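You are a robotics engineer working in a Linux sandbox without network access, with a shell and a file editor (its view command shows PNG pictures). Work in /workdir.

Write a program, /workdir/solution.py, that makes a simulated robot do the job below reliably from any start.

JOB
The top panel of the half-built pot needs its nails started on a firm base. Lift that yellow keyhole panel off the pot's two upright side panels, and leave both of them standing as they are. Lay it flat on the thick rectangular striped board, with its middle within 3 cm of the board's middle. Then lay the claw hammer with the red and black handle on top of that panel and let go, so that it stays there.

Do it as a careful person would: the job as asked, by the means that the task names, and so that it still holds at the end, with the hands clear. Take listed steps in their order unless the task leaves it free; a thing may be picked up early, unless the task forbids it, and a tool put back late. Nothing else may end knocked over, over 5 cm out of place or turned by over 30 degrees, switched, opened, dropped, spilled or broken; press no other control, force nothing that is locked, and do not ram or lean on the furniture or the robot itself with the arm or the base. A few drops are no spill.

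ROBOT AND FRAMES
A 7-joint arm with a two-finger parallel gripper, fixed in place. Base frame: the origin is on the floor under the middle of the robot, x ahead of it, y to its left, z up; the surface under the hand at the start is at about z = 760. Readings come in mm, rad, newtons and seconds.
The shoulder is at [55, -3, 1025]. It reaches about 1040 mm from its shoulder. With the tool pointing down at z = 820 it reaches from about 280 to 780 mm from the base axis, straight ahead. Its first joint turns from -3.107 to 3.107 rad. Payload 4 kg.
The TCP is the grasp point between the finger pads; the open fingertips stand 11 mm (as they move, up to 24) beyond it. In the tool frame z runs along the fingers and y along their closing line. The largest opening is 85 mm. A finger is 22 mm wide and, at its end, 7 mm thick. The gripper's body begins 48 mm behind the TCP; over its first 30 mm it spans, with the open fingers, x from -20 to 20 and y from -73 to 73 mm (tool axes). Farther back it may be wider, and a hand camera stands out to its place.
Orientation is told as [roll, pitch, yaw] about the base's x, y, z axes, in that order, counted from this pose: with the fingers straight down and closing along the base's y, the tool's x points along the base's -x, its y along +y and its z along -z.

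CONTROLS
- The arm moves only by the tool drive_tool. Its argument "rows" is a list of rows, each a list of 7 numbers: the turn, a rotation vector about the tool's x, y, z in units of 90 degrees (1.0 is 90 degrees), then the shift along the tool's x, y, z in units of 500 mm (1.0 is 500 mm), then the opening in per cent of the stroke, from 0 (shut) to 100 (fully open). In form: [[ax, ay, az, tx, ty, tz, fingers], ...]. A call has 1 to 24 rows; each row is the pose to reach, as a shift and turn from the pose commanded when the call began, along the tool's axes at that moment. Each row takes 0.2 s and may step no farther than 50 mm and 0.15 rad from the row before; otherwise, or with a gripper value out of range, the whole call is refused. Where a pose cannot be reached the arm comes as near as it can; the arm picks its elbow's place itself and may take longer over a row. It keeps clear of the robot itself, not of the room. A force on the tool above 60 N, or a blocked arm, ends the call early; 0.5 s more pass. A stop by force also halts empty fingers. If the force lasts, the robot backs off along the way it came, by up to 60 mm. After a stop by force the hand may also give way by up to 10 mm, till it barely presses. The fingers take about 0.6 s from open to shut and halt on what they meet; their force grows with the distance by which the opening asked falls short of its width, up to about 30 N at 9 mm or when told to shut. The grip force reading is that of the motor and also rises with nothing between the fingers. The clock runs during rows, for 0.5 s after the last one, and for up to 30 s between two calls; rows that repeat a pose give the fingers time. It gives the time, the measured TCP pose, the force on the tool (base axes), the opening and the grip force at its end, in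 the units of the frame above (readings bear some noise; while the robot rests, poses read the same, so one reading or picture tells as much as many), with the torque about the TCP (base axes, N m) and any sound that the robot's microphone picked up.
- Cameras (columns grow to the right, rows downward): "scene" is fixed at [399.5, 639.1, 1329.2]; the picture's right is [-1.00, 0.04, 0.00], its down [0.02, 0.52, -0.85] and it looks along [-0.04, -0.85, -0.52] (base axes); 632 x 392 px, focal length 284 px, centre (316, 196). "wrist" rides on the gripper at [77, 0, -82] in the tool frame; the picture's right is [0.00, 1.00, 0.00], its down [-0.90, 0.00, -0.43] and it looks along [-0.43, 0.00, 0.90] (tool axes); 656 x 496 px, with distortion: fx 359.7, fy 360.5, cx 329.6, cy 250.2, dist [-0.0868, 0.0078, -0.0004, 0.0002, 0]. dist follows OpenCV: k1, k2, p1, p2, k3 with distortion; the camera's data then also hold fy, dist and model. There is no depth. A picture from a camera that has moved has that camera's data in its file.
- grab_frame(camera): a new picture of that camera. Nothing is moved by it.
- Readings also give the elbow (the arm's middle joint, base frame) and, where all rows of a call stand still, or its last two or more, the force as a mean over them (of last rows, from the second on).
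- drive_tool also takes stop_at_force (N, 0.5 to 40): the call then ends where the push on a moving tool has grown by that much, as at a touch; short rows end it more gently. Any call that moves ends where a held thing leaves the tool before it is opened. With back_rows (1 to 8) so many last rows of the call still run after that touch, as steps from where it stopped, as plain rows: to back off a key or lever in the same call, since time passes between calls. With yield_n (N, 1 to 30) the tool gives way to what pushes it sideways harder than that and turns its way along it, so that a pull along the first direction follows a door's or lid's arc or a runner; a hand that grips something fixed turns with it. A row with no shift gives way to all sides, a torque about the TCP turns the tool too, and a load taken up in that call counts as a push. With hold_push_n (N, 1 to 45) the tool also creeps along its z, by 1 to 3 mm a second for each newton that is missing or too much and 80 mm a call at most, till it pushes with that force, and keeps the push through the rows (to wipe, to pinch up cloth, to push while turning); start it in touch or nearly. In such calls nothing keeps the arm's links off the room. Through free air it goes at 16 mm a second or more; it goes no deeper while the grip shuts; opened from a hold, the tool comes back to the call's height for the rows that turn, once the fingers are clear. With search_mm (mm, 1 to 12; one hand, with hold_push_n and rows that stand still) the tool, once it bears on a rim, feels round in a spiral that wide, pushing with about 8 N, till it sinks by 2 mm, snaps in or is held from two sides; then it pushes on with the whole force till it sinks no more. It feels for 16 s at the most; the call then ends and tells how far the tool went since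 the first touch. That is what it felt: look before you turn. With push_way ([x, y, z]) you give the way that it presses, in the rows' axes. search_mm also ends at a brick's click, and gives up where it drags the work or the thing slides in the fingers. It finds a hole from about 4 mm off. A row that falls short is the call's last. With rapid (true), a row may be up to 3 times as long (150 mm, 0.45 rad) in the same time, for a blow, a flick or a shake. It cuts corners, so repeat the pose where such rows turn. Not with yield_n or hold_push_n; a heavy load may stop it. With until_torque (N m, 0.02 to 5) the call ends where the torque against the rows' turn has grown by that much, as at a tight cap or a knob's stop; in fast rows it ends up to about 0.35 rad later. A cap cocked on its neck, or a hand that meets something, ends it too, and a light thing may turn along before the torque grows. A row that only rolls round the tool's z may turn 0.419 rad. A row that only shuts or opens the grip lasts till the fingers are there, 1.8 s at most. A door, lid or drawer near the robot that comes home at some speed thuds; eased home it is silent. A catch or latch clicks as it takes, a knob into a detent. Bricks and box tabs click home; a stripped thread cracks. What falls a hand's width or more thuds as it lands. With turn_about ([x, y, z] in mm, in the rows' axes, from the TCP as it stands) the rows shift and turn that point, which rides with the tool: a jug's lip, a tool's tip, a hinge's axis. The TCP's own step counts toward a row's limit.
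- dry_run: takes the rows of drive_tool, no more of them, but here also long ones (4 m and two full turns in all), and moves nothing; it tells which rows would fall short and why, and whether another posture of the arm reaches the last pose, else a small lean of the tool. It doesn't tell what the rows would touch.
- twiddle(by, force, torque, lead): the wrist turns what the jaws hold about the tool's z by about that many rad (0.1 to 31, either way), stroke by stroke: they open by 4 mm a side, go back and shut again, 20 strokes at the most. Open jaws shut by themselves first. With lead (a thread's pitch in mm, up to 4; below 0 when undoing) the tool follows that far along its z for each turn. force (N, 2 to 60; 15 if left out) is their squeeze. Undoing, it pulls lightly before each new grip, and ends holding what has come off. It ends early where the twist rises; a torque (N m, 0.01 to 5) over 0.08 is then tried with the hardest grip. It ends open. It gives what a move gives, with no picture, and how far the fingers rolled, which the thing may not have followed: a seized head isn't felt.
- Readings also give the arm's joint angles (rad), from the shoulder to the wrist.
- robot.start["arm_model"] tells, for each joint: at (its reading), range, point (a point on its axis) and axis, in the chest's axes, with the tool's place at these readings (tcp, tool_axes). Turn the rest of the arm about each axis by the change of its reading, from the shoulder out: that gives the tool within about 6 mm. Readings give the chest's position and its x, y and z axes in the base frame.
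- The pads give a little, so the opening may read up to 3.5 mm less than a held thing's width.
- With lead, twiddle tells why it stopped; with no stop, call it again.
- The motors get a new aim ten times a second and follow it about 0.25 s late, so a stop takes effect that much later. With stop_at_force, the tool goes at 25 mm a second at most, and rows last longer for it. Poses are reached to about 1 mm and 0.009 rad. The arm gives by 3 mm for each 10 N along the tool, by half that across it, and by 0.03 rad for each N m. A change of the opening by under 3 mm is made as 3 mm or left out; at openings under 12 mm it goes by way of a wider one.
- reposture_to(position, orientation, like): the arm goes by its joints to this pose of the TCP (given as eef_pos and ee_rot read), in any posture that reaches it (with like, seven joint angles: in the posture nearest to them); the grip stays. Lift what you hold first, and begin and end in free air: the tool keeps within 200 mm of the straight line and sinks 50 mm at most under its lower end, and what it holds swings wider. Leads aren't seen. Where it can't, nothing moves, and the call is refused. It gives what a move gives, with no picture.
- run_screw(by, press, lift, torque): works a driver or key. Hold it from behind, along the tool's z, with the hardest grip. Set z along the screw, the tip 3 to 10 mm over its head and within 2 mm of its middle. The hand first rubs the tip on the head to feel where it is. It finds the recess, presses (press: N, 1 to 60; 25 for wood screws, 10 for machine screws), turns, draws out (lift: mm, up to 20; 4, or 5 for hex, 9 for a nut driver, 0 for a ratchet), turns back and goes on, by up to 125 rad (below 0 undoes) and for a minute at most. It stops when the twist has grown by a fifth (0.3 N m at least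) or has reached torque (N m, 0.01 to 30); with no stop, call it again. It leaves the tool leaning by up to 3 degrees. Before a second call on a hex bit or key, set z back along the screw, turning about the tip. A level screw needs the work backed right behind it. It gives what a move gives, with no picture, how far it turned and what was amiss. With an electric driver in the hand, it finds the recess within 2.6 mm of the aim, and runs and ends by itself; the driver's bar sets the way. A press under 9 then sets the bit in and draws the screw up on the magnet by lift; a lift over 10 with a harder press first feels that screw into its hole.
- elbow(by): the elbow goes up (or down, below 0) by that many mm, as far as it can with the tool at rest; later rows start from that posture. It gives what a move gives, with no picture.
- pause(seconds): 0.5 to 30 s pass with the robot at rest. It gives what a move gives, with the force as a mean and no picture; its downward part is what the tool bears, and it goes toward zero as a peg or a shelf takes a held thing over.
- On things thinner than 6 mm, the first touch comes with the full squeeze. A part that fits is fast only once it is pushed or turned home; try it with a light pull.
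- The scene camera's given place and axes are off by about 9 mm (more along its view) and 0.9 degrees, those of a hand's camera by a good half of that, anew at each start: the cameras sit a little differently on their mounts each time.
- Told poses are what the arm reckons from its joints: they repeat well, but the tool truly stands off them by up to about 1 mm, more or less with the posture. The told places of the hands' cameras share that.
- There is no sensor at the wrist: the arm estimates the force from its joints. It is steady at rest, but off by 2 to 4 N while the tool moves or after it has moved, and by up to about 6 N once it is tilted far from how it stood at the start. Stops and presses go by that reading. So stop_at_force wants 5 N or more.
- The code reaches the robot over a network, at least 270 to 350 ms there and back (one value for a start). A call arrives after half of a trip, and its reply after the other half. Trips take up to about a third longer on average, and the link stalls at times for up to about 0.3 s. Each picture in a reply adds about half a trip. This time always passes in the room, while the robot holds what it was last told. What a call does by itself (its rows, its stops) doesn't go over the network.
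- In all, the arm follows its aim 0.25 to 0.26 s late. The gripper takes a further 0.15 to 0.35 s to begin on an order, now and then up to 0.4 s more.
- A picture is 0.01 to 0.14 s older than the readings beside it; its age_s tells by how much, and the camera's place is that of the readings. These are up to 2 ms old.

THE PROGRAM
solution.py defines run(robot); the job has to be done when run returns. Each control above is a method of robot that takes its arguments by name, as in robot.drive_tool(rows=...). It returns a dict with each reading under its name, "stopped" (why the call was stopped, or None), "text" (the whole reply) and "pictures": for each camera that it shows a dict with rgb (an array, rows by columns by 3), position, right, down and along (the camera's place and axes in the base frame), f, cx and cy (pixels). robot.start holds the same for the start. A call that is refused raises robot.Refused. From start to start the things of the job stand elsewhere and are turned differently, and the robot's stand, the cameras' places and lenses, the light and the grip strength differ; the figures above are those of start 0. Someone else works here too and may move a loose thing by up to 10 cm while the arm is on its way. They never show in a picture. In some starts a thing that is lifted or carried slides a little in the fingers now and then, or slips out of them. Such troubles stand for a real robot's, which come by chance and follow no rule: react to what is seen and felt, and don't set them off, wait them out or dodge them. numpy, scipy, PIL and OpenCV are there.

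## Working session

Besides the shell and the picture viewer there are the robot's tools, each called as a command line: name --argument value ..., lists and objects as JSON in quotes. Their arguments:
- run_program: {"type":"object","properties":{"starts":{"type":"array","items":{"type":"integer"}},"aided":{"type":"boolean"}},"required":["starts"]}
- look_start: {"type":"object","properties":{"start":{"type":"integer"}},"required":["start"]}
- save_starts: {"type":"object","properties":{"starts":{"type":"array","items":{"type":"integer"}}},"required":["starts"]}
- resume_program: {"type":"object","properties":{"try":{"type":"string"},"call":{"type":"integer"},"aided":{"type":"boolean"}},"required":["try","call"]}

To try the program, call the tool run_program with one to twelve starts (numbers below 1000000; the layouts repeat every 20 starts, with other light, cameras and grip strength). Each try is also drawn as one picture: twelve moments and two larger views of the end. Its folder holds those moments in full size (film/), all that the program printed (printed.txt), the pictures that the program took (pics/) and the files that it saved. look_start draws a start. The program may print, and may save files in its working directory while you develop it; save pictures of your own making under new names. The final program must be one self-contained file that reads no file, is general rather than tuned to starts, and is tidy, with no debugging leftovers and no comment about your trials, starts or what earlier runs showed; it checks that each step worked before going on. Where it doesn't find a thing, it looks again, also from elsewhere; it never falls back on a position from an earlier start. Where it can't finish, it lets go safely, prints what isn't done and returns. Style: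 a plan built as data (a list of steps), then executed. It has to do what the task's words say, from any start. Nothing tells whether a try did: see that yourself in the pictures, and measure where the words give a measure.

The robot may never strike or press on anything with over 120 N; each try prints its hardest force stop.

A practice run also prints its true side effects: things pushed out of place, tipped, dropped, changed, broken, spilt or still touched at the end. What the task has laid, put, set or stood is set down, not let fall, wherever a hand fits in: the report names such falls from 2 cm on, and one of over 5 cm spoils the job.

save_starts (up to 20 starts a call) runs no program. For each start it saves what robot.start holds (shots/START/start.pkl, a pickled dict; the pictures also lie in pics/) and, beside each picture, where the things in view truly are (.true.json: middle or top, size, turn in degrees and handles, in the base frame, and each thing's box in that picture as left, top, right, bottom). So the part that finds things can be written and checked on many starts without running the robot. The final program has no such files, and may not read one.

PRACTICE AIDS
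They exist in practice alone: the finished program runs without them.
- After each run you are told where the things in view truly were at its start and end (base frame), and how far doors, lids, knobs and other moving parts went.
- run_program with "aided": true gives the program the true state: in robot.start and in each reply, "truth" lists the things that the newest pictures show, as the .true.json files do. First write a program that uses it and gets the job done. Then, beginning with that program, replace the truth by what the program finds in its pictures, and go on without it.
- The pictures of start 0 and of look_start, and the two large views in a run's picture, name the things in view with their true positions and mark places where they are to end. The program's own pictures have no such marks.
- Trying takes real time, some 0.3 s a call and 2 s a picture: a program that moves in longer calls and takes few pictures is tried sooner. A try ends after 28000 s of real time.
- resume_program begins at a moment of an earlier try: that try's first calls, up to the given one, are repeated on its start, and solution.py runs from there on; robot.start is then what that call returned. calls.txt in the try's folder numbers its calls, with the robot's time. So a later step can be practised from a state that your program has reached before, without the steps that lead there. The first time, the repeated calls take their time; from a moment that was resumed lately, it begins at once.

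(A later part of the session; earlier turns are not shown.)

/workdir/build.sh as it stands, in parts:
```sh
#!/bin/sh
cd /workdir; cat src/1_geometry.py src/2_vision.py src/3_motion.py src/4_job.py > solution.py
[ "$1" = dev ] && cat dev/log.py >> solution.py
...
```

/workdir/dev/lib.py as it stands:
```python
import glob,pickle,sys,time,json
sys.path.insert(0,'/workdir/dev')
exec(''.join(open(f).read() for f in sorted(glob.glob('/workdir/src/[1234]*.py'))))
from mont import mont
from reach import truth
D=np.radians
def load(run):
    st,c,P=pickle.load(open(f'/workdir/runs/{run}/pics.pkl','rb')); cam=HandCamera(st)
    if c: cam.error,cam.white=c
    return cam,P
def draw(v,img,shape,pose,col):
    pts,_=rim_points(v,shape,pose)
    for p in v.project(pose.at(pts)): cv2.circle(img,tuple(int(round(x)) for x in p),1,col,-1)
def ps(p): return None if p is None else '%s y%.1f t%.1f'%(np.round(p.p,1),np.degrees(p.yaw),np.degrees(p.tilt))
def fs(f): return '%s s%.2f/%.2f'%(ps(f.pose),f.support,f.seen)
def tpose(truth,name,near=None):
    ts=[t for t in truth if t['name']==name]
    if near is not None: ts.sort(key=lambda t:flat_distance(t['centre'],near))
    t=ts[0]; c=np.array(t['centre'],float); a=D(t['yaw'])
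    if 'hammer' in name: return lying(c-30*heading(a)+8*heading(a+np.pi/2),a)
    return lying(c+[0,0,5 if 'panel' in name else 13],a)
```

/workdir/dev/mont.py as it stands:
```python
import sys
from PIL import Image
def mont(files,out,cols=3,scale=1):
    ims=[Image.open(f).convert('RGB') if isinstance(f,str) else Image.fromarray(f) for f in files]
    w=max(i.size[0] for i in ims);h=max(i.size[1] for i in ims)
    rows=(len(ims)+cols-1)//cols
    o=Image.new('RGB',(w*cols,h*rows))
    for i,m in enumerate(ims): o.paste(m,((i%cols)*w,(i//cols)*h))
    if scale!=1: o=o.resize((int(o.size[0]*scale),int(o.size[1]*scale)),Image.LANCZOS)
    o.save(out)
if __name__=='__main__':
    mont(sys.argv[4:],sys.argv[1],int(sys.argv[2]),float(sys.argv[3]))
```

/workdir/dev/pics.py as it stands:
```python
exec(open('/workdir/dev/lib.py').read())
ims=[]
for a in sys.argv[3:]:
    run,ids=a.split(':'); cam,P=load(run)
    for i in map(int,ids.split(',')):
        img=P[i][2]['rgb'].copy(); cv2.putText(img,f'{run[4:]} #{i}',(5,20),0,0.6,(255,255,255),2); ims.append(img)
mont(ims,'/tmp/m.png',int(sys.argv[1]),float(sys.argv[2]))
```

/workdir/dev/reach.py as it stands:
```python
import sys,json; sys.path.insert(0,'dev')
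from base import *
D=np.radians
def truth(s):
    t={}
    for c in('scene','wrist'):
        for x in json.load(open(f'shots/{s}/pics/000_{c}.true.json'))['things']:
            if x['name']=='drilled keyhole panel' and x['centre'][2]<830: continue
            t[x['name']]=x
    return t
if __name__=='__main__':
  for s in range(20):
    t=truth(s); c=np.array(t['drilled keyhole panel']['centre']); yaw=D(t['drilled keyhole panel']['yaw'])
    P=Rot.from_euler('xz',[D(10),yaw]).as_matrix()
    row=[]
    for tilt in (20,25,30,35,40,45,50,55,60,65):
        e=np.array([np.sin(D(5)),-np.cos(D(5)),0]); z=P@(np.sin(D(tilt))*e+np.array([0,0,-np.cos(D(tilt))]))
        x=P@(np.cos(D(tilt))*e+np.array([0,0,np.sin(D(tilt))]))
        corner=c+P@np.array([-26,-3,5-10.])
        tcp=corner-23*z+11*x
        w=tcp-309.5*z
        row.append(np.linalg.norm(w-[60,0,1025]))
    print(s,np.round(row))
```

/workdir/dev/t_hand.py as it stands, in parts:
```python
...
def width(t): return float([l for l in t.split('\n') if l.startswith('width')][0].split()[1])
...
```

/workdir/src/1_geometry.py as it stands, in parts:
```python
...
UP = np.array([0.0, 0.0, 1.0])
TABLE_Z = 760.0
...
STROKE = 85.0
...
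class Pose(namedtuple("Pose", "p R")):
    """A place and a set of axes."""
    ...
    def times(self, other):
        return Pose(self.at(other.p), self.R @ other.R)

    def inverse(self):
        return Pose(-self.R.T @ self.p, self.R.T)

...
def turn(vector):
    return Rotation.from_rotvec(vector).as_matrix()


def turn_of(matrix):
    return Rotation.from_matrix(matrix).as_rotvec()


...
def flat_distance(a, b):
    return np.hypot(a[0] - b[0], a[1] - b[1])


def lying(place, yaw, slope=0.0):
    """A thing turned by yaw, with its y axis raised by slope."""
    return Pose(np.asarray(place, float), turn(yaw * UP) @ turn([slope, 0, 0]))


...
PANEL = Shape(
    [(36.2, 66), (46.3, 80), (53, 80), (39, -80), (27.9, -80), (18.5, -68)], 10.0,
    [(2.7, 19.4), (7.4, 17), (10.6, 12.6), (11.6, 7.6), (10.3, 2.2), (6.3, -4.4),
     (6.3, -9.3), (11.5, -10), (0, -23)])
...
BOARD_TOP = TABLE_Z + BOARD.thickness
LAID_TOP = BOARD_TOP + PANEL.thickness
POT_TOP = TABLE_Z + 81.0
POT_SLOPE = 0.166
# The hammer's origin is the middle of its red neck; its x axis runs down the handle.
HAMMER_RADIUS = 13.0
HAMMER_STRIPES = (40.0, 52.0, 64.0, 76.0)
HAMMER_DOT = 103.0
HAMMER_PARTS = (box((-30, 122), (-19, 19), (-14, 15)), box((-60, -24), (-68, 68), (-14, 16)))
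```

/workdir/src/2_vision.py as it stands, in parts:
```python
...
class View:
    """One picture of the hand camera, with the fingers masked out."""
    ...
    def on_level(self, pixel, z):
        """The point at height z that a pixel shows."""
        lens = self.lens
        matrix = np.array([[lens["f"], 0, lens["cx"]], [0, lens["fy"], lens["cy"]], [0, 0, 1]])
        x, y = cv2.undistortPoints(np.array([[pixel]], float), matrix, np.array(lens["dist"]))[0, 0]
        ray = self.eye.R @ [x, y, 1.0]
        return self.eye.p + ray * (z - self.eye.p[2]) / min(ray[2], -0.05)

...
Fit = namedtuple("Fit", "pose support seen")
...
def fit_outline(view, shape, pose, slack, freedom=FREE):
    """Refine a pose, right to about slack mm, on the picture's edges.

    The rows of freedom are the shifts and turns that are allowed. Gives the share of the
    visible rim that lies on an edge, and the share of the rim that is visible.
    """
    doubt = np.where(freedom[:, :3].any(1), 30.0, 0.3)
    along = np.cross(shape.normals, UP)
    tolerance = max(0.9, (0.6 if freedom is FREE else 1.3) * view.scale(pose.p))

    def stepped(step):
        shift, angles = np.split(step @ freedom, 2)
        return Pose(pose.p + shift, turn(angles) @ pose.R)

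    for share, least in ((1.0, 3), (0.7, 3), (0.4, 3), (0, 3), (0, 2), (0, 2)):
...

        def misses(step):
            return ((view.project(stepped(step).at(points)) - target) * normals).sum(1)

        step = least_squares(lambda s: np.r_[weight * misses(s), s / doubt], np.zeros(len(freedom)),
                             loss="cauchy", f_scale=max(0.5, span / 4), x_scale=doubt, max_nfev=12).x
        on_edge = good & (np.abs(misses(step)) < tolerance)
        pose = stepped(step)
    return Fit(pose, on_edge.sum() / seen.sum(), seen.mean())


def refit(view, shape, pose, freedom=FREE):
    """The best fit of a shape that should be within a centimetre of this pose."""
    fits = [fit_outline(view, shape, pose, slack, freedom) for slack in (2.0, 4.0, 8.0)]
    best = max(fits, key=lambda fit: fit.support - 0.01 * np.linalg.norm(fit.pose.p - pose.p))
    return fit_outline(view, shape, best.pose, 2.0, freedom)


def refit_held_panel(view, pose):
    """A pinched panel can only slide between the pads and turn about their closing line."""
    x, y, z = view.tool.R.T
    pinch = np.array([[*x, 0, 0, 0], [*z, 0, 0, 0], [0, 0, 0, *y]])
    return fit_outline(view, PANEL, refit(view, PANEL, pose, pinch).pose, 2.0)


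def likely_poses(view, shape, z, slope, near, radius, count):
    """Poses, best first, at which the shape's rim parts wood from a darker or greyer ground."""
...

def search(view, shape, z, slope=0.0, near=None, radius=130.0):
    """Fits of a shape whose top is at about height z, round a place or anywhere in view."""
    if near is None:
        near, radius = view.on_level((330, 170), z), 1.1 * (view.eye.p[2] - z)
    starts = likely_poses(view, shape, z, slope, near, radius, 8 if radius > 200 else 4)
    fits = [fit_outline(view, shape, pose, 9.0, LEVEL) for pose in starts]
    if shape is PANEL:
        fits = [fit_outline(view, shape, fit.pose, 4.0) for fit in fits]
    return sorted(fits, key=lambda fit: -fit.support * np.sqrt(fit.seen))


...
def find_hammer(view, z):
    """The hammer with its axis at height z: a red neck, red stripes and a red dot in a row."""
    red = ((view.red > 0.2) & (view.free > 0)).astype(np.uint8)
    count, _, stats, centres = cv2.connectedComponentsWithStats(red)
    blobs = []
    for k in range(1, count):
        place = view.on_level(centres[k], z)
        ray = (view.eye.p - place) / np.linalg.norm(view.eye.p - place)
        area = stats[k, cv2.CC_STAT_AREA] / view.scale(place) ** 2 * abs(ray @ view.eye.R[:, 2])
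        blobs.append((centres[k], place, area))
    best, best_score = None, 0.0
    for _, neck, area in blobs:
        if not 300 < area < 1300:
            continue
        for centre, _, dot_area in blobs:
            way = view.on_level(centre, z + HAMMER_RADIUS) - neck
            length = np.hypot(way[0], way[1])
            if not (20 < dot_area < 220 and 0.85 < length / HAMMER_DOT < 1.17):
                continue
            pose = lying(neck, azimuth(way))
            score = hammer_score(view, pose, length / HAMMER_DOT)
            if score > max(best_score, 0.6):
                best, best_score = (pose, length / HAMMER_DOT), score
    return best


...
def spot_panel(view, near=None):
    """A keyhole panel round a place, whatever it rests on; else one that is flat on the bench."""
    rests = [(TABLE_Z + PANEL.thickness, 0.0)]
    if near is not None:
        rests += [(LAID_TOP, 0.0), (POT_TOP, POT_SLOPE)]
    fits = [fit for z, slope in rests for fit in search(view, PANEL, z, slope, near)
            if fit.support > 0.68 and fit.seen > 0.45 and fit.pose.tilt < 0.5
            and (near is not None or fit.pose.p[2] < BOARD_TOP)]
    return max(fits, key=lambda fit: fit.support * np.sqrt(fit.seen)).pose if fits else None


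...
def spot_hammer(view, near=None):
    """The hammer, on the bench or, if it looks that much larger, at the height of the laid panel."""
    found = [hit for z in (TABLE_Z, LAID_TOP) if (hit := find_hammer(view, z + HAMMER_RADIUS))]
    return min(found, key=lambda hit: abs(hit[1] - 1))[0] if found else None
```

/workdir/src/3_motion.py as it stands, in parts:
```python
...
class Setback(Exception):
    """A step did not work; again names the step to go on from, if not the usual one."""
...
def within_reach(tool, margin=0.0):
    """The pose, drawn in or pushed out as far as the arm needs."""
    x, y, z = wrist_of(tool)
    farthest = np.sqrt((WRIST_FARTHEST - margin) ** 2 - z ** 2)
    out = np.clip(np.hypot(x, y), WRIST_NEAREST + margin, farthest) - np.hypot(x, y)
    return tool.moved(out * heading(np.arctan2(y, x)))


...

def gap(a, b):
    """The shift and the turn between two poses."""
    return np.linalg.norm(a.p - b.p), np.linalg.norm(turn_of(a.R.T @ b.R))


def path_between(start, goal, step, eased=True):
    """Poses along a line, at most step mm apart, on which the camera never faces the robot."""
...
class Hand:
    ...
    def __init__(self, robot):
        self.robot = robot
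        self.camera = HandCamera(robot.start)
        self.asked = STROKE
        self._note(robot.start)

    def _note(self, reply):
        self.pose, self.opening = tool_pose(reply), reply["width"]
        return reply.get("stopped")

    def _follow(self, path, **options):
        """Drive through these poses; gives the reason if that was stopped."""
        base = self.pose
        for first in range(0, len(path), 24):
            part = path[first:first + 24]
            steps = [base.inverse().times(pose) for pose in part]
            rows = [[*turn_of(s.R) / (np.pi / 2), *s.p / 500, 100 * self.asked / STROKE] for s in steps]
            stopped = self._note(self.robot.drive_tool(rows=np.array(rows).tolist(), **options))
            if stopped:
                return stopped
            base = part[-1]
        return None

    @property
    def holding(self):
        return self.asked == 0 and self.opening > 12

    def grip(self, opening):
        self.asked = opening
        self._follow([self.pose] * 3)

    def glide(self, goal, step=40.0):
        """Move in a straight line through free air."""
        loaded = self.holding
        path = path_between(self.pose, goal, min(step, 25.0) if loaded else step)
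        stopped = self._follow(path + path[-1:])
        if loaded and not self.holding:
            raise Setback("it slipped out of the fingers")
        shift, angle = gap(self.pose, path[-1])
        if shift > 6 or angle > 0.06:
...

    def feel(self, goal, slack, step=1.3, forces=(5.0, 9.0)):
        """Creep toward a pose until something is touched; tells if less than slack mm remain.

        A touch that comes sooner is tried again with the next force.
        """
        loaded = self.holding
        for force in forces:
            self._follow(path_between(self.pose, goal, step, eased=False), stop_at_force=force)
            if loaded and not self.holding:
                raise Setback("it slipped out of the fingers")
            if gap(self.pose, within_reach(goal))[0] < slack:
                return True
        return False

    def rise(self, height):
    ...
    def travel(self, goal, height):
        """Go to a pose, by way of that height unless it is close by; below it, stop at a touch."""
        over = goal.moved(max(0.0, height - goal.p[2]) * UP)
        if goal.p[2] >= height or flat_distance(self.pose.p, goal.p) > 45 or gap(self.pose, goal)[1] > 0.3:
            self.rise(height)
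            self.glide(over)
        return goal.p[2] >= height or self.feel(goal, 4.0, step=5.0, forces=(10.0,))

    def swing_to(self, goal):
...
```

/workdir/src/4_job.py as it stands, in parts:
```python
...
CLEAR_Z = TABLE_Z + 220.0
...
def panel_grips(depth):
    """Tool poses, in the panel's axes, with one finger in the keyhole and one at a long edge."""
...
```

```bash
cd /workdir && ls runs; ls; cat dev/t_plan.py; cat dev/t_find.py; cat runs/007_start13/log.txt | grep -v ' drive ' | cut -c1-200 | tail -80
```

```text
002_start0
003_start0
004_start0
005_start1
005_start10
005_start12
005_start13
005_start19
005_start2
005_start3
005_start4
005_start5
005_start6
005_start7
005_start8
006_start0
006_start1
006_start12
006_start13
007_start0
007_start1
007_start12
007_start13
build.sh
dev
pics
runs
shots
solution.py
src
start0
tools_list.py
exec(open('dev/lib.py').read())
for s in range(20):
    T=truth(s); st=pickle.load(open(f'shots/{s}/start.pkl','rb'))
    class R: start=st
    j=Job(R); t=T['drilled keyhole panel']; P=lying(np.array(t['centre'])+[0,0,5],D(t['yaw']),POT_SLOPE); j.open_ground=(P.p+SHOULDER)/2
    g=min(panel_grips(11.5),key=lambda g:j.awkwardness(P.times(g))+10*lean_of(g)); tool=P.times(g)
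    j.held=g.inverse(); b=T['scrap board']; by=D(b['yaw'])
    place=lambda tw: lying([*b['centre'][:2],LAID_TOP],by+tw)
    tw=min(np.radians(np.arange(0,360,15)),key=lambda tw:j.awkwardness(j.tool_for(place(tw)))+14*abs(np.sin(tw))); t2=j.tool_for(place(tw))
    h=T['claw hammer']; a=D(h['yaw']); H=lying(np.array(h['centre'])-30*heading(a)+8*heading(a+np.pi/2),a)
    t3=min(hammer_grips(H),key=lambda t:strain(t)+20*lean_of(t)+3*abs(wrap(t.yaw-H.yaw)))
    print(s,'grip',g.p.round(1),'lean %.0f span %.0f'%(np.degrees(lean_of(g)),np.linalg.norm(wrist_of(tool))),'| twist %.0f swivel %.0f strain %.0f wristdir %.0f'%(np.degrees(tw),np.degrees(swivel(t2)),strain(t2),np.degrees(wrap(t2.yaw+np.pi-P.yaw+D(38)))),len(path_between(tool,t2,25)),'| hammer lean %.0f swivel %.0f strain %.0f'%(np.degrees(lean_of(t3)),np.degrees(swivel(t3)),strain(t3)),(t3.p-H.p).round(1))
exec(open('dev/lib.py').read())
def hue(v,pose):
    g=share_of(v,v.light,pose,30,55); y=share_of(v,v.yellow,pose,30,55); return y/g
for s in map(int,sys.argv[1:]):
    st=pickle.load(open(f'shots/{s}/start.pkl','rb')); V=pickle.load(open(f'runs/005_start{s}/views.pkl','rb'))
    cam=HandCamera(st); cam.calibrate([st['pictures']['wrist'],V[0][2]],85.1); cam.balance([st['pictures']['wrist'],V[0][2]])
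    T=truth(s); c=np.array(T['drilled keyhole panel']['centre']); b=np.array(T['scrap board']['centre']); h=np.array(T['claw hammer']['centre']); a=D(T['claw hammer']['yaw'])
    neck=h-30*heading(a)+8*heading(a+np.pi/2)
    for i in (0,1,2,3,6,7):
        v=View(V[i][2],cam,85.1); t=time.time(); o=f'{s} v{i}'
        last=[]
        for f in search(v,PANEL,POT_TOP,POT_SLOPE):
            if f.support>.6 and f.seen>.5 and all(flat_distance(f.pose.p,p)>10 for p in last): last.append(f.pose.p); o+=' P[d%.0f z%.0f sl%.0f s%.2f/%.2f]'%(flat_distance(f.pose.p,c),f.pose.p[2],np.degrees(np.arcsin(f.pose.R[2,1])),f.support,f.seen)
        last=[]
        for f in search(v,BOARD,BOARD_TOP):
            if f.support>.5 and f.seen>.3 and all(flat_distance(f.pose.p,p)>10 for p in last): last.append(f.pose.p); o+=' B[d%.0f s%.2f/%.2f w%.2f]'%(flat_distance(f.pose.p,b),f.support,f.seen,share_of(v,v.wood,f.pose,58,92))
        r=find_hammer(v,773)
        if r: o+=' H[%s %.1f %.2f]'%(((r[0].p-neck)@r[0].R)[:2].round(),np.degrees(wrap(r[0].yaw-a)),r[1])
        print(o,'%.1fs'%(time.time()-t) if i==0 else '')
    search ['[538.5 469.3 796.5] y157.0 t35.0 s0.72/0.72']
    spot_panel [533.8 454.5 794.8] y153.1 t0.4
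  #105 pic26 dr[533, 451, 790] y153.0 t0 sc[533, 449, 772] y153.0 t0 cl[617, 320, 997] y-117.0 t19 pl[841, 304, 798] y123.0 t90 pl[776, 253, 798] y133.0 t90
    search ['[533.8 452.7 785. ] y153.2 t0.0 s1.00/0.43']
    spot_board [533.8 452.7 785. ] y153.2 t0.0
  #108 pic27 dr[533, 451, 790] y153.0 t0 sc[533, 449, 772] y153.0 t0 cl[521, 446, 839] y-117.0 t19 pl[841, 304, 798] y123.0 t90 pl[776, 253, 798] y133.0 t90 dr[845, 633, 781] y-77.0 t10 dr[843, 656, 7
    refit [533.8 454.5 794.8] y153.1 t0.4 s0.00/0.12
  #111 pic28 dr[533, 451, 790] y153.0 t0 sc[533, 449, 772] y153.0 t0 cl[612, 321, 1007] y-117.0 t20 pl[841, 304, 798] y123.0 t90 pl[776, 253, 798] y133.0 t90
    search ['[533.8 454.3 794.6] y153.0 t0.5 s1.00/0.69']
    search ['[533.8 454.3 794.6] y153.0 t0.5 s1.00/0.69']
    search ['[546.6 441.3 843.6] y147.7 t15.0 s0.72/0.64']
    spot_panel [533.8 454.3 794.6] y153.0 t0.5
  #113 pic29 dr[533, 451, 790] y153.0 t0 sc[533, 449, 772] y153.0 t0 cl[616, 322, 997] y-117.0 t20 pl[841, 304, 798] y123.0 t90 pl[776, 253, 798] y133.0 t90
    search ['[534.4 454.5 785. ] y153.3 t0.0 s1.00/0.42']
    spot_board [534.4 454.5 785. ] y153.3 t0.0
  #116 pic30 dr[533, 451, 790] y153.0 t0 sc[533, 449, 772] y153.0 t0 cl[522, 447, 840] y-117.0 t20 pl[841, 304, 798] y123.0 t90 pl[776, 253, 798] y133.0 t90 dr[845, 633, 781] y-77.0 t10 dr[843, 656, 7
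    refit [534.8 453.5 794.6] y153.6 t0.5 s0.00/0.12
  #119 pic31 dr[533, 451, 790] y153.0 t0 sc[533, 449, 772] y153.0 t0 cl[614, 321, 1006] y-117.0 t21 pl[841, 304, 798] y123.0 t90 pl[776, 253, 798] y133.0 t90
    search ['[533.7 454.5 794.4] y153.0 t0.8 s1.00/0.69']
    search ['[533.7 454.5 794.4] y153.0 t0.8 s1.00/0.69']
    search ['[537.3 452.8 806.2] y161.5 t42.7 s0.79/0.70']
    spot_panel [533.7 454.5 794.4] y153.0 t0.8
  #121 pic32 dr[533, 451, 790] y153.0 t0 sc[533, 449, 772] y153.0 t0 cl[616, 323, 997] y-117.0 t21 pl[841, 304, 798] y123.0 t90 pl[776, 253, 798] y133.0 t90
    search ['[548.7 482.5 785. ] y153.2 t0.0 s1.00/0.43']
    spot_board [548.7 482.5 785. ] y153.2 t0.0
SETBACK lay the hammer on the panel Setback("the panel is not flat on the board's middle")
STEP check the panel
  #130 pic33 dr[533, 451, 790] y153.0 t0 sc[533, 449, 772] y153.0 t0 cl[596, 213, 773] y-124.0 t3 pl[841, 304, 798] y123.0 t90 pl[776, 253, 798] y133.0 t90
    search ['[534.5 453.  794.7] y153.1 t0.6 s1.00/1.00']
    search ['[534.5 453.  794.7] y153.1 t0.6 s1.00/1.00']
    search ['[531.4 467.  855.2] y-29.8 t10.2 s0.50/1.00']
    spot_panel [534.5 453.  794.7] y153.1 t0.6
  #132 pic34 dr[533, 451, 790] y153.0 t0 sc[533, 449, 772] y153.0 t0 cl[596, 213, 773] y-124.0 t3 pl[841, 304, 798] y123.0 t90 pl[776, 253, 798] y133.0 t90 dr[843, 587, 793] y-108.0 t10
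    search ['[534.1 450.7 785. ] y153.0 t0.0 s1.00/1.00']
    spot_board [534.1 450.7 785. ] y153.0 t0.0
STEP find the hammer
  #134 pic35 dr[533, 451, 790] y153.0 t0 sc[533, 449, 772] y153.0 t0 cl[596, 213, 773] y-124.0 t3 pl[841, 304, 798] y123.0 t90 pl[776, 253, 798] y133.0 t90
    spot_hammer [620.7 234.5 773. ] y-124.9 t0.0
STEP lift the hammer
  #139 pic36 dr[533, 451, 790] y153.0 t0 sc[533, 449, 772] y153.0 t0 cl[596, 213, 773] y-124.0 t3 pl[841, 304, 798] y123.0 t90 pl[776, 253, 798] y133.0 t90
    spot_hammer [617.8 231.5 773. ] y-124.7 t0.0
STEP lay the hammer on the panel
  #149 pic37 dr[533, 451, 790] y153.0 t0 sc[533, 449, 772] y153.0 t0 cl[522, 444, 837] y-117.0 t13 pl[841, 304, 798] y123.0 t90 pl[776, 253, 798] y133.0 t90 dr[843, 587, 793] y-108.0 t10 dr[845, 633, 
    refit [534.5 453.6 794.7] y153.5 t0.6 s0.00/0.12
  #152 pic38 dr[533, 451, 790] y153.0 t0 sc[533, 449, 772] y153.0 t0 cl[616, 319, 1006] y-117.0 t14 pl[841, 304, 798] y123.0 t90 pl[776, 253, 798] y133.0 t90
    search ['[533.3 454.3 794. ] y153.3 t0.3 s1.00/0.69']
    search ['[533.3 454.3 794. ] y153.3 t0.3 s1.00/0.69']
    search ['[536.  451.6 809.8] y151.0 t22.9 s0.74/0.69']
    spot_panel [533.3 454.3 794. ] y153.3 t0.3
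  #154 pic39 dr[533, 451, 790] y153.0 t0 sc[533, 449, 772] y153.0 t0 cl[618, 320, 996] y-117.0 t14 pl[841, 304, 798] y123.0 t90 pl[776, 253, 798] y133.0 t90 dr[843, 587, 793] y-108.0 t10
    search ['[555.2 495.4 785. ] y153.2 t0.0 s1.00/0.43']
    spot_board [555.2 495.4 785. ] y153.2 t0.0
SETBACK lay the hammer on the panel Setback("the panel is not flat on the board's middle")
STEP check the panel
  #163 pic40 dr[533, 451, 790] y153.0 t0 sc[533, 449, 772] y153.0 t0 cl[597, 212, 773] y-123.0 t3 pl[841, 304, 798] y123.0 t90 pl[776, 253, 798] y133.0 t90
    search ['[534.5 452.6 794.6] y153.1 t0.5 s1.00/1.00']
    search ['[534.5 452.6 794.6] y153.1 t0.5 s1.00/1.00']
    search ['[531.6 466.6 855.7] y-29.8 t10.3 s0.52/1.00']
    spot_panel [534.5 452.6 794.6] y153.1 t0.5
  #165 pic41 dr[533, 451, 790] y153.0 t0 sc[533, 449, 772] y153.0 t0 cl[597, 212, 773] y-123.0 t3 pl[841, 304, 798] y123.0 t90 pl[776, 253, 798] y133.0 t90 dr[843, 587, 793] y-108.0 t10
    search ['[534.3 450.7 785. ] y153.1 t0.0 s1.00/1.00']
    spot_board [534.3 450.7 785. ] y153.1 t0.0
STEP find the hammer
  #167 pic42 dr[533, 451, 790] y153.0 t0 sc[533, 449, 772] y153.0 t0 cl[597, 212, 773] y-123.0 t3 pl[841, 304, 798] y123.0 t90 pl[776, 253, 798] y133.0 t90
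    spot_hammer [620.8 233.9 773. ] y-124.3 t0.0
STEP lift the hammer
  #172 pic43 dr[533, 451, 790] y153.0 t0 sc[533, 449, 772] y153.0 t0 cl[597, 212, 773] y-123.0 t3 pl[841, 304, 798] y123.0 t90 pl[776, 253, 798] y133.0 t90
    spot_hammer [617.8 230.8 773. ] y-124.2 t0.0
STEP lay the hammer on the panel
  #182 pic44 dr[533, 451, 790] y153.0 t0 sc[533, 449, 772] y153.0 t0 cl[521, 443, 838] y-117.0 t14 pl[841, 304, 798] y123.0 t90 pl[776, 253, 798] y133.0 t90 dr[821, 560, 799] y-117.0 t10 dr[843, 587, 
    refit [534.5 452.6 794.6] y153.1 t0.5 s0.00/0.12
  #185 pic45 dr[533, 451, 790] y153.0 t0 sc[533, 449, 772] y153.0 t0 cl[615, 317, 1005] y-117.0 t14 pl[841, 304, 798] y123.0 t90 pl[776, 253, 798] y133.0 t90 dr[821, 560, 799] y-117.0 t10 dr[843, 587,
    search ['[533.7 454.2 795. ] y153.0 t0.6 s1.00/0.70']
    search ['[533.7 454.3 794.9] y153.0 t0.7 s1.00/0.70']
    search ['[537.9 469.8 795.9] y155.0 t31.8 s0.71/0.75']
    spot_panel [533.7 454.2 795. ] y153.0 t0.6
  #187 pic46 dr[533, 451, 790] y153.0 t0 sc[533, 449, 772] y153.0 t0 cl[617, 318, 996] y-117.0 t15 pl[841, 304, 798] y123.0 t90 pl[776, 253, 798] y133.0 t90 dr[821, 560, 799] y-117.0 t10 dr[843, 587, 
    search ['[556.  497.9 785. ] y153.2 t0.0 s1.00/0.44']
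    spot_board [556.  497.9 785. ] y153.2 t0.0
SETBACK lay the hammer on the panel Setback("the panel is not flat on the board's middle")
```

```bash
cd /workdir && python dev/pics.py 4 0.5 007_start0:5,6,7,8,9,10,11,12,13,14,15,16 2>&1 | tail -2
```

```text
(no output)
```

View /tmp/m.png

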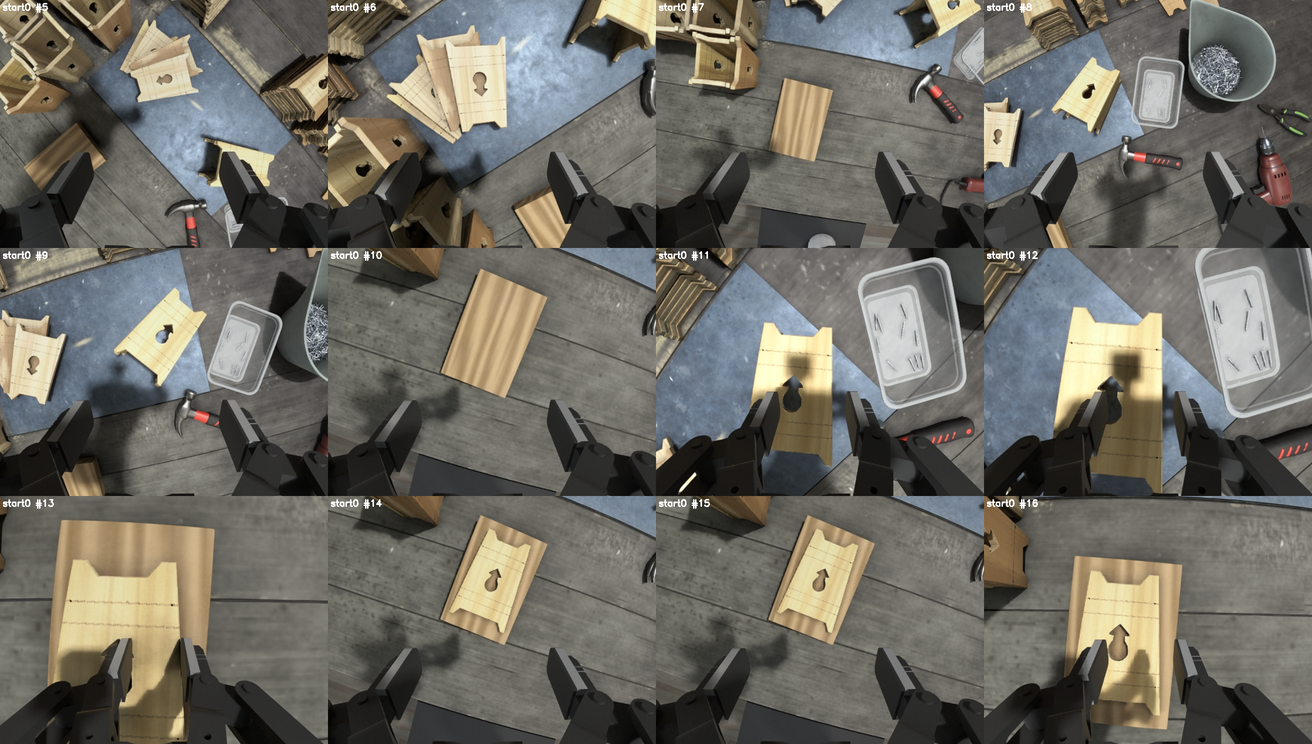

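```bash
cd /workdir && cat runs/007_start0/log.txt | grep -v '^    search' | sed 's/ q \[[^]]*\]//; s/ pl\[[^]]*\] y[-0-9.]* t[0-9]*//g; s/stopped in row \([0-9]*\): the force on the tool changed.*/STOP\1/; s/, /,/g' | cut -c1-170 | sed -n '/STEP lift the panel/,$p' | head -90
```

```text
STEP lift the panel
  #25 drive n3 t62  [402.3,121.1,1012.3] [ 0.    0.3  -2.82] F [-1.0,-2.2,0.4] M [0.42,-0.31,0.11] w 47.1  
  #26 drive n22 t68  [788.9,-199.5,978.1] [-0.01  0.27  2.32] F [-1.5,-1.8,0.3] M [0.24,-0.29,0.16] w 47.1  
  #27 drive n10 t71 10.0 [800.4,-204.8,935.7] [-0.01  0.27  2.32] F [-1.3,-0.9,1.5] M [0.13,-0.32,0.17] w 47.1  
  #28 pic11 dr[812,-177,836] y38.0 t10 sc[468,134,772] y-94.0 t0 cl[593,-238,773] y-123.0 t3
    refit [ 812.8 -177.3  841.7] y37.8 t9.5 s0.98/0.79
  #29 drive n10 t74 10.0 [793.6,-199.0,887.8] [-0.01  0.27  2.32] F [-0.5,-0.8,0.4] M [0.15,-0.15,0.19] w 47.1  
  #30 pic12 dr[812,-177,836] y38.0 t10 sc[468,134,772] y-94.0 t0 cl[593,-238,773] y-123.0 t3
    refit [ 812.8 -177.6  841.5] y37.8 t9.8 s1.00/0.73
  #31 drive n4 t77 10.0 [791.9,-197.2,871.6] [-0.02  0.27  2.31] F [0.2,0.1,2.0] M [0.04,-0.12,0.12] w 47.1  
  #32 drive n13 t80 5.0 [791.7,-195.0,855.2] [-0.02  0.27  2.3 ] F [-0.7,-0.7,2.1] M [0.21,-0.22,0.23] w 47.1  
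  #33 drive n3 t82  [791.7,-195.1,855.6] [-0.02  0.27  2.3 ] F [-0.8,-0.3,2.2] M [0.15,-0.23,0.22] w 36.1  
  #34 drive n7 t85  [791.1,-194.5,875.9] [-0.02  0.27  2.3 ] F [-0.5,-1.5,-0.6] M [0.17,-0.24,0.0] w 36.1  
  #35 drive n3 t86  [791.6,-194.0,904.1] [-0.02  0.27  2.3 ] F [0.1,-1.9,0.0] M [0.23,-0.11,0.15] w 35.6  
STEP lay the panel on the board
  #36 drive n24 t92  [480.2,84.8,905.5] [ 0.    0.44 -3.13] F [-0.8,-2.1,1.2] M [0.29,-0.31,0.16] w 34.7  
  #37 drive n6 t94  [455.8,106.1,905.0] [ 0.    0.44 -3.13] F [-0.3,-0.3,0.1] M [0.11,-0.28,0.17] w 34.7  
  #38 drive n17 t98 10.0 [457.5,108.4,820.6] [-0.01  0.44 -3.13] F [-0.7,-0.3,1.1] M [0.01,-0.28,0.27] w 34.7  
  #39 pic13 dr[452,137,799] y88.0 t4 sc[468,134,772] y-94.0 t0 cl[593,-238,773] y-123.0 t3 dr[845,183,781] y-77.0 t10
    refit [450.9 134.6 814.7] y85.9 t8.2 s0.65/0.33
    refit_held_panel [452.9 136.5 811.7] y87.2 t10.4 s0.82/0.34
    refit [468.9 133.5 785. ] y85.7 t0.0 s1.00/0.49
  #40 drive n4 t101 10.0 [470.9,104.9,813.3] [-0.    0.62  3.12] F [-0.3,-2.5,0.5] M [0.16,-0.11,0.33] w 35.2  
  #41 drive n24 t102 5.0 [470.9,104.9,812.2] [-0.    0.62  3.12] F [-0.6,-2.5,2.5] M [0.22,-0.17,0.28] w 35.2 STOP4
  #42 drive n24 t104 9.0 [470.8,105.0,812.2] [-0.    0.62  3.12] F [-0.3,-2.1,1.1] M [0.19,-0.24,0.3] w 35.2 STOP5
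SETBACK lay the panel on the board Setback('the panel is held up above its place')
  #43 drive n1 t106 10.0 [469.7,106.2,812.7] [-0.    0.63  3.12] F [-0.3,-1.7,-0.7] M [0.24,-0.17,0.19] w 35.2  
  #44 drive n24 t107 5.0 [470.2,105.9,812.0] [-0.    0.63  3.12] F [-1.5,-1.2,1.3] M [0.16,-0.12,0.2] w 35.2 STOP3
  #45 drive n24 t109 9.0 [470.2,106.0,812.0] [-0.    0.63  3.12] F [-1.1,-0.9,0.6] M [0.16,-0.14,0.18] w 35.2 STOP4
  #46 drive n18 t110 5.0 [470.3,106.0,812.0] [-0.    0.63  3.12] F [-2.0,-0.6,0.9] M [0.1,-0.27,0.15] w 35.2 STOP2
  #47 drive n18 t112 9.0 [470.4,106.0,812.0] [-0.    0.63  3.12] F [-1.6,-1.0,1.9] M [0.18,-0.18,0.2] w 35.2 STOP3
  #48 drive n3 t114  [470.4,106.0,812.0] [-0.    0.63  3.12] F [-1.9,-1.2,1.3] M [0.23,-0.28,0.23] w 46.7  
  #49 drive n8 t116  [470.5,105.9,846.5] [-0.    0.63  3.12] F [1.0,-1.0,0.5] M [0.11,-0.03,0.16] w 46.7  
  #50 drive n10 t119  [470.0,106.0,980.4] [-0.    0.63  3.12] F [-1.7,-0.9,-0.3] M [-0.02,-0.45,0.09] w 46.7  
STEP find the panel
  #51 drive n3 t121  [470.0,106.1,980.2] [-0.    0.63  3.12] F [-1.5,-1.0,-0.2] M [0.01,-0.41,0.13] w 84.9  
  #52 drive n9 t124  [400.4,119.7,1011.8] [ 0.    0.3  -2.82] F [0.5,0.9,1.5] M [-0.08,-0.09,-0.08] w 84.9  
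  #53 pic14 dr[469,134,790] y86.0 t0 sc[468,134,772] y-94.0 t0 cl[593,-238,773] y-123.0 t3
    spot_panel [469.8 134.8 792.8] y86.3 t0.4
STEP find the board
  #54 drive n2 t128  [400.5,119.8,1011.7] [ 0.    0.3  -2.83] F [0.3,1.1,0.4] M [-0.1,-0.12,-0.09] w 84.9  
  #55 pic15 dr[469,134,790] y86.0 t0 sc[468,134,772] y-94.0 t0 cl[593,-238,773] y-123.0 t3
    spot_board [468.6 134.4 785. ] y85.8 t0.0
STEP lift the panel
  #56 drive n3 t130  [400.5,119.7,1011.7] [ 0.    0.3  -2.83] F [0.4,1.0,0.3] M [-0.11,-0.14,-0.08] w 46.7  
  #57 drive n6 t132  [466.2,107.3,979.8] [ 0.    0.44 -3.12] F [0.4,-0.6,-1.2] M [-0.02,-0.24,0.19] w 46.7  
  #58 drive n19 t137 10.0 [465.7,106.5,888.2] [ 0.    0.44 -3.12] F [0.2,1.1,1.1] M [-0.09,-0.13,0.07] w 46.7  
  #59 pic16 dr[469,134,790] y86.0 t0 sc[468,134,772] y-94.0 t0 cl[593,-238,773] y-123.0 t3 dr[845,183,781] y-77.0 t10
    refit [469.6 133.9 794.4] y86.3 t0.5 s0.99/0.78
  #60 drive n10 t141 10.0 [465.6,106.3,839.6] [-0.01  0.43 -3.12] F [-0.7,-2.2,1.1] M [0.24,-0.16,0.2] w 46.7  
  #61 pic17 dr[469,134,790] y86.0 t0 sc[468,134,772] y-94.0 t0 cl[593,-238,773] y-123.0 t3 dr[845,183,781] y-77.0 t10
    refit [469.8 133.6 794.4] y86.2 t0.7 s0.98/0.74
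  #62 drive n3 t143 10.0 [465.8,105.6,825.0] [-0.01  0.43 -3.12] F [-0.7,-0.7,1.4] M [0.1,-0.1,0.19] w 46.7  
  #63 drive n11 t146 5.0 [466.8,105.6,810.5] [-0.01  0.44 -3.13] F [0.7,0.9,0.4] M [-0.11,0.03,0.12] w 46.7  
  #64 drive n3 t148  [466.6,105.8,811.3] [-0.01  0.44 -3.13] F [0.3,0.3,0.2] M [-0.06,-0.01,0.05] w 36.1  
  #65 drive n7 t151  [466.5,105.6,831.1] [-0.01  0.44 -3.13] F [-0.3,1.2,1.7] M [-0.21,-0.11,-0.04] w 36.1  
  #66 drive n6 t153  [465.9,105.4,905.1] [-0.01  0.43 -3.13] F [-0.3,1.0,1.7] M [-0.04,-0.14,-0.02] w 36.1  
STEP lay the panel on the board
  #67 drive n17 t158 10.0 [457.6,107.0,823.7] [ 0.    0.44 -3.13] F [-0.4,-1.0,-0.1] M [0.06,-0.22,0.2] w 36.1  
  #68 pic18 dr[461,135,802] y86.0 t1 sc[468,134,772] y-94.0 t0 cl[593,-238,773] y-123.0 t3 dr[845,183,781] y-77.0 t10
    refit [461.4 133.7 807.3] y85.7 t0.9 s1.00/0.37
    refit_held_panel [461.8 133.8 806.4] y86.0 t1.1 s0.98/0.39
    refit [469.3 133.4 785. ] y85.7 t0.0 s1.00/0.54
  #69 drive n2 t160 10.0 [465.4,107.5,821.0] [ 0.02  0.43 -3.12] F [-0.2,-0.5,1.4] M [-0.05,-0.09,0.14] w 36.1  
  #70 drive n24 t163 5.0 [465.9,106.6,812.4] [ 0.01  0.43 -3.14] F [0.9,-0.9,0.9] M [0.02,0.07,0.16] w 35.6 STOP11
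  #71 drive n3 t165  [466.0,106.8,812.7] [ 0.02  0.43 -3.13] F [-1.2,0.5,0.7] M [-0.09,-0.25,0.03] w 47.6  
  #72 drive n8 t167  [465.8,106.8,848.1] [ 0.02  0.43 -3.13] F [-0.5,0.2,0.3] M [-0.11,-0.18,-0.1] w 47.6  
STEP check the panel
  #73 drive n10 t170  [465.9,106.5,980.0] [ 0.02  0.43 -3.13] F [0.1,-0.4,1.1] M [0.05,-0.15,-0.01] w 47.6  
  #74 drive n3 t172  [465.9,106.5,979.7] [ 0.02  0.43 -3.13] F [0.2,-0.5,1.2] M [0.06,-0.14,0.04] w 85.1  
  #75 drive n6 t174  [401.8,119.4,1020.9] [-0.    0.3  -2.83] F [0.3,-0.3,-0.4] M [0.15,-0.29,0.06] w 85.1  
  #76 pic19 dr[469,135,790] y86.0 t0 sc[468,134,772] y-94.0 t0 cl[593,-238,773] y-123.0 t3
    spot_panel [469.3 135.4 792.6] y85.7 t0.3
  #77 drive n2 t177  [400.6,119.3,1011.8] [ 0.    0.3  -2.83] F [-0.9,-1.0,1.5] M [0.12,-0.41,0.12] w 85.1  
  #78 pic20 dr[469,135,790] y86.0 t0 sc[468,134,772] y-94.0 t0 cl[593,-238,773] y-123.0 t3
    spot_board [468.5 134.6 785. ] y85.8 t0.0
STEP find the hammer
    spot_hammer [ 599.6 -226.7  808. ] y-124.4 t0.0
  #79 drive n15 t182  [539.5,-192.9,1035.2] [0.   0.3  2.75] F [-1.0,-0.2,1.9] M [-0.02,-0.18,0.07] w 85.1  
  #80 pic21 dr[469,135,790] y86.0 t0 sc[468,134,772] y-94.0 t0 cl[593,-238,773] y-123.0 t3
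    spot_hammer [ 615.6 -217.6  773. ] y-124.2 t0.0
STEP lift the hammer
  #81 drive n3 t184  [539.4,-192.7,1035.4] [0.   0.3  2.75] F [-1.1,-0.3,1.9] M [-0.03,-0.2,0.06] w 60.5  
  #82 drive n24 t190  [591.6,-242.7,984.2] [0.   0.   0.97] F [1.7,0.2,-0.3] M [-0.18,0.12,0.11] w 60.5  
  #83 drive n6 t192  [595.7,-246.8,980.2] [0.   0.   0.97] F [-0.3,-2.0,2.1] M [0.18,-0.18,0.05] w 60.5  
  #84 drive n24 t198 10.0 [596.4,-246.5,860.8] [-0.   -0.    0.98] F [-1.4,-0.5,-0.1] M [-0.1,-0.37,0.12] w 60.5  
  #85 drive n6 t200 10.0 [596.9,-246.1,831.3] [-0.   -0.    0.98] F [-1.9,-0.5,2.2] M [0.0,-0.48,0.23] w 60.5  
  #86 pic22 dr[469,135,790] y86.0 t0 sc[468,134,772] y-94.0 t0 cl[593,-238,773] y-123.0 t3
    spot_hammer [ 617.9 -212.6  773. ] y-124.0 t0.0
  #87 drive n3 t203  [596.9,-246.2,831.6] [-0.   -0.    0.98] F [-1.9,-0.5,2.3] M [0.02,-0.48,0.23] w 46.5  
```

```bash
cd /workdir && cp -r src /tmp/src_007 && python - <<'EOF'
import re
p='src/2_vision.py'; s=open(p).read()
def rep(a,b):
    global s
    assert s.count(a)==1,(s.count(a),a)
    s=s.replace(a,b)
rep('''    The rows of freedom are the shifts and turns that are allowed. Gives the share of the
    visible rim that lies on an edge, and the share of the rim that is visible.
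''','''    The rows of freedom are the shifts and turns that are allowed. Gives the share of the
    visible rim that lies on an edge (none if the shape could slide along those edges),
    and the share of the rim that is visible.
''')
rep('''    return Fit(pose, on_edge.sum() / seen.sum(), seen.mean())
''','''    pinned = np.linalg.svd(shape.normals * on_edge[:, None], compute_uv=False)[1] ** 2 > 4.5
    return Fit(pose, pinned * on_edge.sum() / seen.sum(), seen.mean())
''')
rep('''    x, y, z = view.tool.R.T
    pinch = np.array([[*x, 0, 0, 0], [*z, 0, 0, 0], [0, 0, 0, *y]])
    return fit_outline(view, PANEL, refit(view, PANEL, pose, pinch).pose, 2.0)
''','''    starts = [Pose(pose.p + slide * pose.R[:, 1], turn(tip * view.tool.R[:, 1]) @ pose.R)
              for slide in (0, -4, 4, -8, 8, -12, 12) for tip in (0, -0.07, 0.07)]
    return max((fit_outline(view, PANEL, start, 2.0) for start in starts),
               key=lambda fit: fit.support - np.dot((0.002, 0.3), gap(fit.pose, pose)))
''')
rep('''        near, radius = view.on_level((330, 170), z), 1.1 * (view.eye.p[2] - z)
    starts = likely_poses(view, shape, z, slope, near, radius, 8 if radius > 200 else 4)
''','''        middle, radius = view.on_level((330, 170), z), 1.1 * (view.eye.p[2] - z)
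    else:
        middle, radius = near.p, 140.0
    starts = likely_poses(view, shape, z, slope, middle, radius, 8)
''')
rep('def search(view, shape, z, slope=0.0, near=None, radius=130.0):','def search(view, shape, z, slope=0.0, near=None):')
rep('round a place or anywhere in view','round a pose or anywhere in view')
rep('''        place = view.on_level(centres[k], z)
''','''        place = view.on_level(centres[k], z + HAMMER_SKIN) - HAMMER_SKIN * UP
''')
rep('''    """A keyhole panel round a place, whatever it rests on; else one that is flat on the bench."""
    rests = [(TABLE_Z + PANEL.thickness, 0.0)]
    if near is not None:
        rests += [(LAID_TOP, 0.0), (POT_TOP, POT_SLOPE)]
    fits = [fit for z, slope in rests for fit in search(view, PANEL, z, slope, near)
            if fit.support > 0.68 and fit.seen > 0.45 and fit.pose.tilt < 0.5
            and (near is not None or fit.pose.p[2] < BOARD_TOP)]
    return max(fits, key=lambda fit: fit.support * np.sqrt(fit.seen)).pose if fits else None
''','''    """A keyhole panel round a pose, whatever it rests on; else one that is flat on the bench."""
    rests = [(TABLE_Z + PANEL.thickness, 0.0)]
    if near is not None:
        fit = refit(view, PANEL, near)
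        if fit.support > 0.88 and fit.seen > 0.35:
            return fit.pose
        rests += [(LAID_TOP, 0.0), (POT_TOP, POT_SLOPE)]
    fits = [fit for z, slope in rests for fit in search(view, PANEL, z, slope, near)
            if fit.support > 0.6 + 0.12 / max(fit.seen, 0.01) and fit.pose.tilt < 0.5
            and (near is not None or fit.pose.p[2] < BOARD_TOP)]
    return max(fits, key=lambda fit: fit.support + 0.2 * fit.seen).pose if fits else None
''')
rep('''    """The hammer, on the bench or, if it looks that much larger, at the height of the laid panel."""
    found = [hit for z in (TABLE_Z, LAID_TOP) if (hit := find_hammer(view, z + HAMMER_RADIUS))]
''','''    """The hammer, on the bench, the board or the laid panel, as its size in the picture tells."""
    found = [hit for z in (TABLE_Z, BOARD_TOP, LAID_TOP) if (hit := find_hammer(view, z + HAMMER_RADIUS))]
''')
open(p,'w').write(s)
p='src/1_geometry.py'; s=open(p).read()
rep('''HAMMER_RADIUS = 13.0
''','''HAMMER_RADIUS = 13.0
HAMMER_SKIN = 7.5
''')
rep('''def lying(place''','''def gap(a, b):
    """The shift and the turn between two poses."""
    return np.linalg.norm(a.p - b.p), np.linalg.norm(turn_of(a.R.T @ b.R))


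def lying(place''')
open(p,'w').write(s)
p='src/3_motion.py'; s=open(p).read()
rep('''def gap(a, b):
    """The shift and the turn between two poses."""
    return np.linalg.norm(a.p - b.p), np.linalg.norm(turn_of(a.R.T @ b.R))


''','')
open(p,'w').write(s)
EOF
cat > dev/t_held.py <<'EOF'
exec(open('dev/lib.py').read())
for run in sys.argv[1:]:
    cam,P=load(run)
    for i,(step,w,pic,tr) in enumerate(P):
        if step.startswith('lay the panel'):
            v=View(pic,cam,w)
            T=tpose(tr,'drilled keyhole panel',v.tool.p)
            best=None
            for g in panel_grips(11.5):
                pose=v.tool.times(g.inverse()); e=gap(pose,T); 
                if best is None or e[1]+e[0]/200<best[0]: best=(e[1]+e[0]/200,pose)
            t=time.time(); f=refit_held_panel(v,best[1])
            print(run,i,'prior',ps(best[1]),'true',ps(T),[x['tilt'] for x in tr if x['name'].startswith('drilled') and flat_distance(x['centre'],T.p)<1],'fit',fs(f),'%.1fs'%(time.time()-t))
EOF
python dev/t_held.py 007_start0 007_start1 007_start12 007_start13 006_start0 006_start1 006_start12 006_start13
```

```text
007_start0 13 prior [461.6 135.5 806.9] y85.6 t0.7 true [452. 137. 804.] y88.0 t0.0 [4] fit [452.1 135.7 802.8] y87.7 t3.8 s1.00/0.34 0.5s
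007_start0 18 prior [462.6 133.9 809.9] y85.5 t0.3 true [461. 135. 807.] y86.0 t0.0 [1] fit [461.8 133.8 806.4] y86.0 t1.1 s0.98/0.39 0.6s
007_start1 9 prior [515.4 -39.5 808.4] y-158.1 t0.5 true [516. -39. 807.] y-158.0 t0.0 [0] fit [514.6 -39.6 806.9] y-158.8 t1.8 s0.98/0.48 0.5s
007_start12 9 prior [ 274.8 -444.3  806.6] y119.8 t0.4 true [ 273. -446.  807.] y122.0 t0.0 [1] fit [ 272.2 -445.7  806.8] y122.2 t1.0 s1.00/0.35 0.5s
007_start13 9 prior [531.3 443.7 806.2] y153.0 t0.1 true [530. 444. 805.] y154.0 t0.0 [0] fit [530.5 442.4 806.1] y153.9 t0.2 s1.00/0.36 0.4s
006_start1 10 prior [518.4 -45.7 884.4] y-158.2 t0.3 true [518. -46. 884.] y-158.0 t0.0 [0] fit [518.  -45.5 884.6] y-158.2 t0.8 s0.96/0.46 0.5s
006_start1 11 prior [518.6 -46.3 806.9] y-158.7 t0.9 true [519. -46. 806.] y-159.0 t0.0 [1] fit [517.7 -46.3 806.6] y-159.1 t0.9 s0.98/0.47 0.5s
006_start1 12 prior [ 376.  -197.4  977. ] y-158.7 t0.8 true [ 376. -197.  976.] y-158.0 t0.0 [1] fit [ 375.7 -197.   977. ] y-158.5 t0.6 s1.00/0.47 0.5s
006_start1 13 prior [515.9 -46.2 885.2] y-158.6 t0.3 true [516. -46. 885.] y-158.0 t0.0 [0] fit [515.6 -46.  885.3] y-158.4 t0.2 s0.98/0.46 0.5s
```

```bash
cd /workdir && python - <<'EOF'
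def rep(a,b):
    global s
    assert s.count(a)==1,(s.count(a),a)
    s=s.replace(a,b)
p='src/3_motion.py'; s=open(p).read()
rep('''    def feel(self, goal, slack, step=1.3, forces=(5.0, 9.0)):
        """Creep toward a pose until something is touched; tells if less than slack mm remain.

        A touch that comes sooner is tried again with the next force.
        """
        loaded = self.holding
        for force in forces:
            self._follow(path_between(self.pose, goal, step, eased=False), stop_at_force=force)
            if loaded and not self.holding:
                raise Setback("it slipped out of the fingers")
            if gap(self.pose, within_reach(goal))[0] < slack:
                return True
        return False
''','''    def feel(self, goal, force, step=1.3):
        """Creep toward a pose until something is touched with that force; gives the mm that remain."""
        self._drive(path_between(self.pose, goal, step, eased=False), stop_at_force=force)
        return gap(self.pose, within_reach(goal))[0]
''')
rep('''    def _follow(self, path, **options):
        """Drive through these poses; gives the reason if that was stopped."""
        base = self.pose
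        for first in range(0, len(path), 24):
            part = path[first:first + 24]
            steps = [base.inverse().times(pose) for pose in part]
            rows = [[*turn_of(s.R) / (np.pi / 2), *s.p / 500, 100 * self.asked / STROKE] for s in steps]
            stopped = self._note(self.robot.drive_tool(rows=np.array(rows).tolist(), **options))
            if stopped:
                return stopped
            base = part[-1]
        return None

    @property
    def holding(self):
        return self.asked == 0 and self.opening > 12

    def grip(self, opening):
        self.asked = opening
        self._follow([self.pose] * 3)

    def glide(self, goal, step=40.0):
        """Move in a straight line through free air."""
        loaded = self.holding
        path = path_between(self.pose, goal, min(step, 25.0) if loaded else step)
        stopped = self._follow(path + path[-1:])
        if loaded and not self.holding:
            raise Setback("it slipped out of the fingers")
''','''    def _drive(self, path, **options):
        """Go through these poses; gives the reason if that was stopped."""
        base = self.pose
        for first in range(0, len(path), 24):
            part = path[first:first + 24]
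            steps = [base.inverse().times(pose) for pose in part]
            rows = [[*turn_of(s.R) / (np.pi / 2), *s.p / 500, 100 * self.asked / STROKE] for s in steps]
            stopped = self._note(self.robot.drive_tool(rows=np.array(rows).tolist(), **options))
            if self.held_width and self.opening < self.held_width - SLIP_MARGIN:
                self.held_width = None
                raise Setback("it slipped out of the fingers")
            if stopped:
                return stopped
            base = part[-1]
        return None

    def grip(self, opening):
        self.asked, self.held_width = opening, None
        self._drive([self.pose] * 3)

    def grasp(self, width):
        """Shut the fingers; tells if they met something of about that width."""
        self.grip(0)
        if -SLIP_MARGIN < self.opening - width < 10:
            self.held_width = width
        return bool(self.held_width)

    def glide(self, goal, step=40.0):
        """Move in a straight line through free air."""
        path = path_between(self.pose, goal, min(step, 25.0) if self.held_width else step)
        stopped = self._drive(path + path[-1:])
''')
rep('''        self.asked = STROKE
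        self._note''','''        self.asked, self.held_width = STROKE, None
        self._note''')
rep('''        """Go to a pose, by way of that height unless it is close by; below it, stop at a touch."""
''','''        """Go to a pose, by way of that height unless it is close by; tells if nothing was touched."""
''')
rep('''self.feel(goal, 4.0, step=5.0, forces=(10.0,))
''','''self.feel(goal, 10.0, step=5.0) < 4

    def approach(self, goal):
        if not self.travel(goal, CLEAR_Z):
            raise Setback("something is in the hand's way")
''')
open(p,'w').write(s)
EOF
grep -h ' drive ' runs/007_start*/log.txt | awk '{for(i=1;i<=NF;i++) if($i=="w") print $(i+1)}' | sort -n | uniq -c | head -50 | tr '\n' ';'
```

```text
     37 23.2;     11 23.5;     22 23.7;     59 23.9;      3 34.7;      8 35.2;     18 35.6;      8 36.0;      7 36.1;      8 46.0;     12 46.1;      4 46.3;     20 46.5;      9 46.7;     15 46.8;     18 47.1;     20 47.2;      2 47.5;     15 47.6;     10 60.0;     12 60.1;      4 60.3;     21 60.5;     13 84.8;      3 84.9;     56 85.1;     19 85.2;     16 85.3;
```

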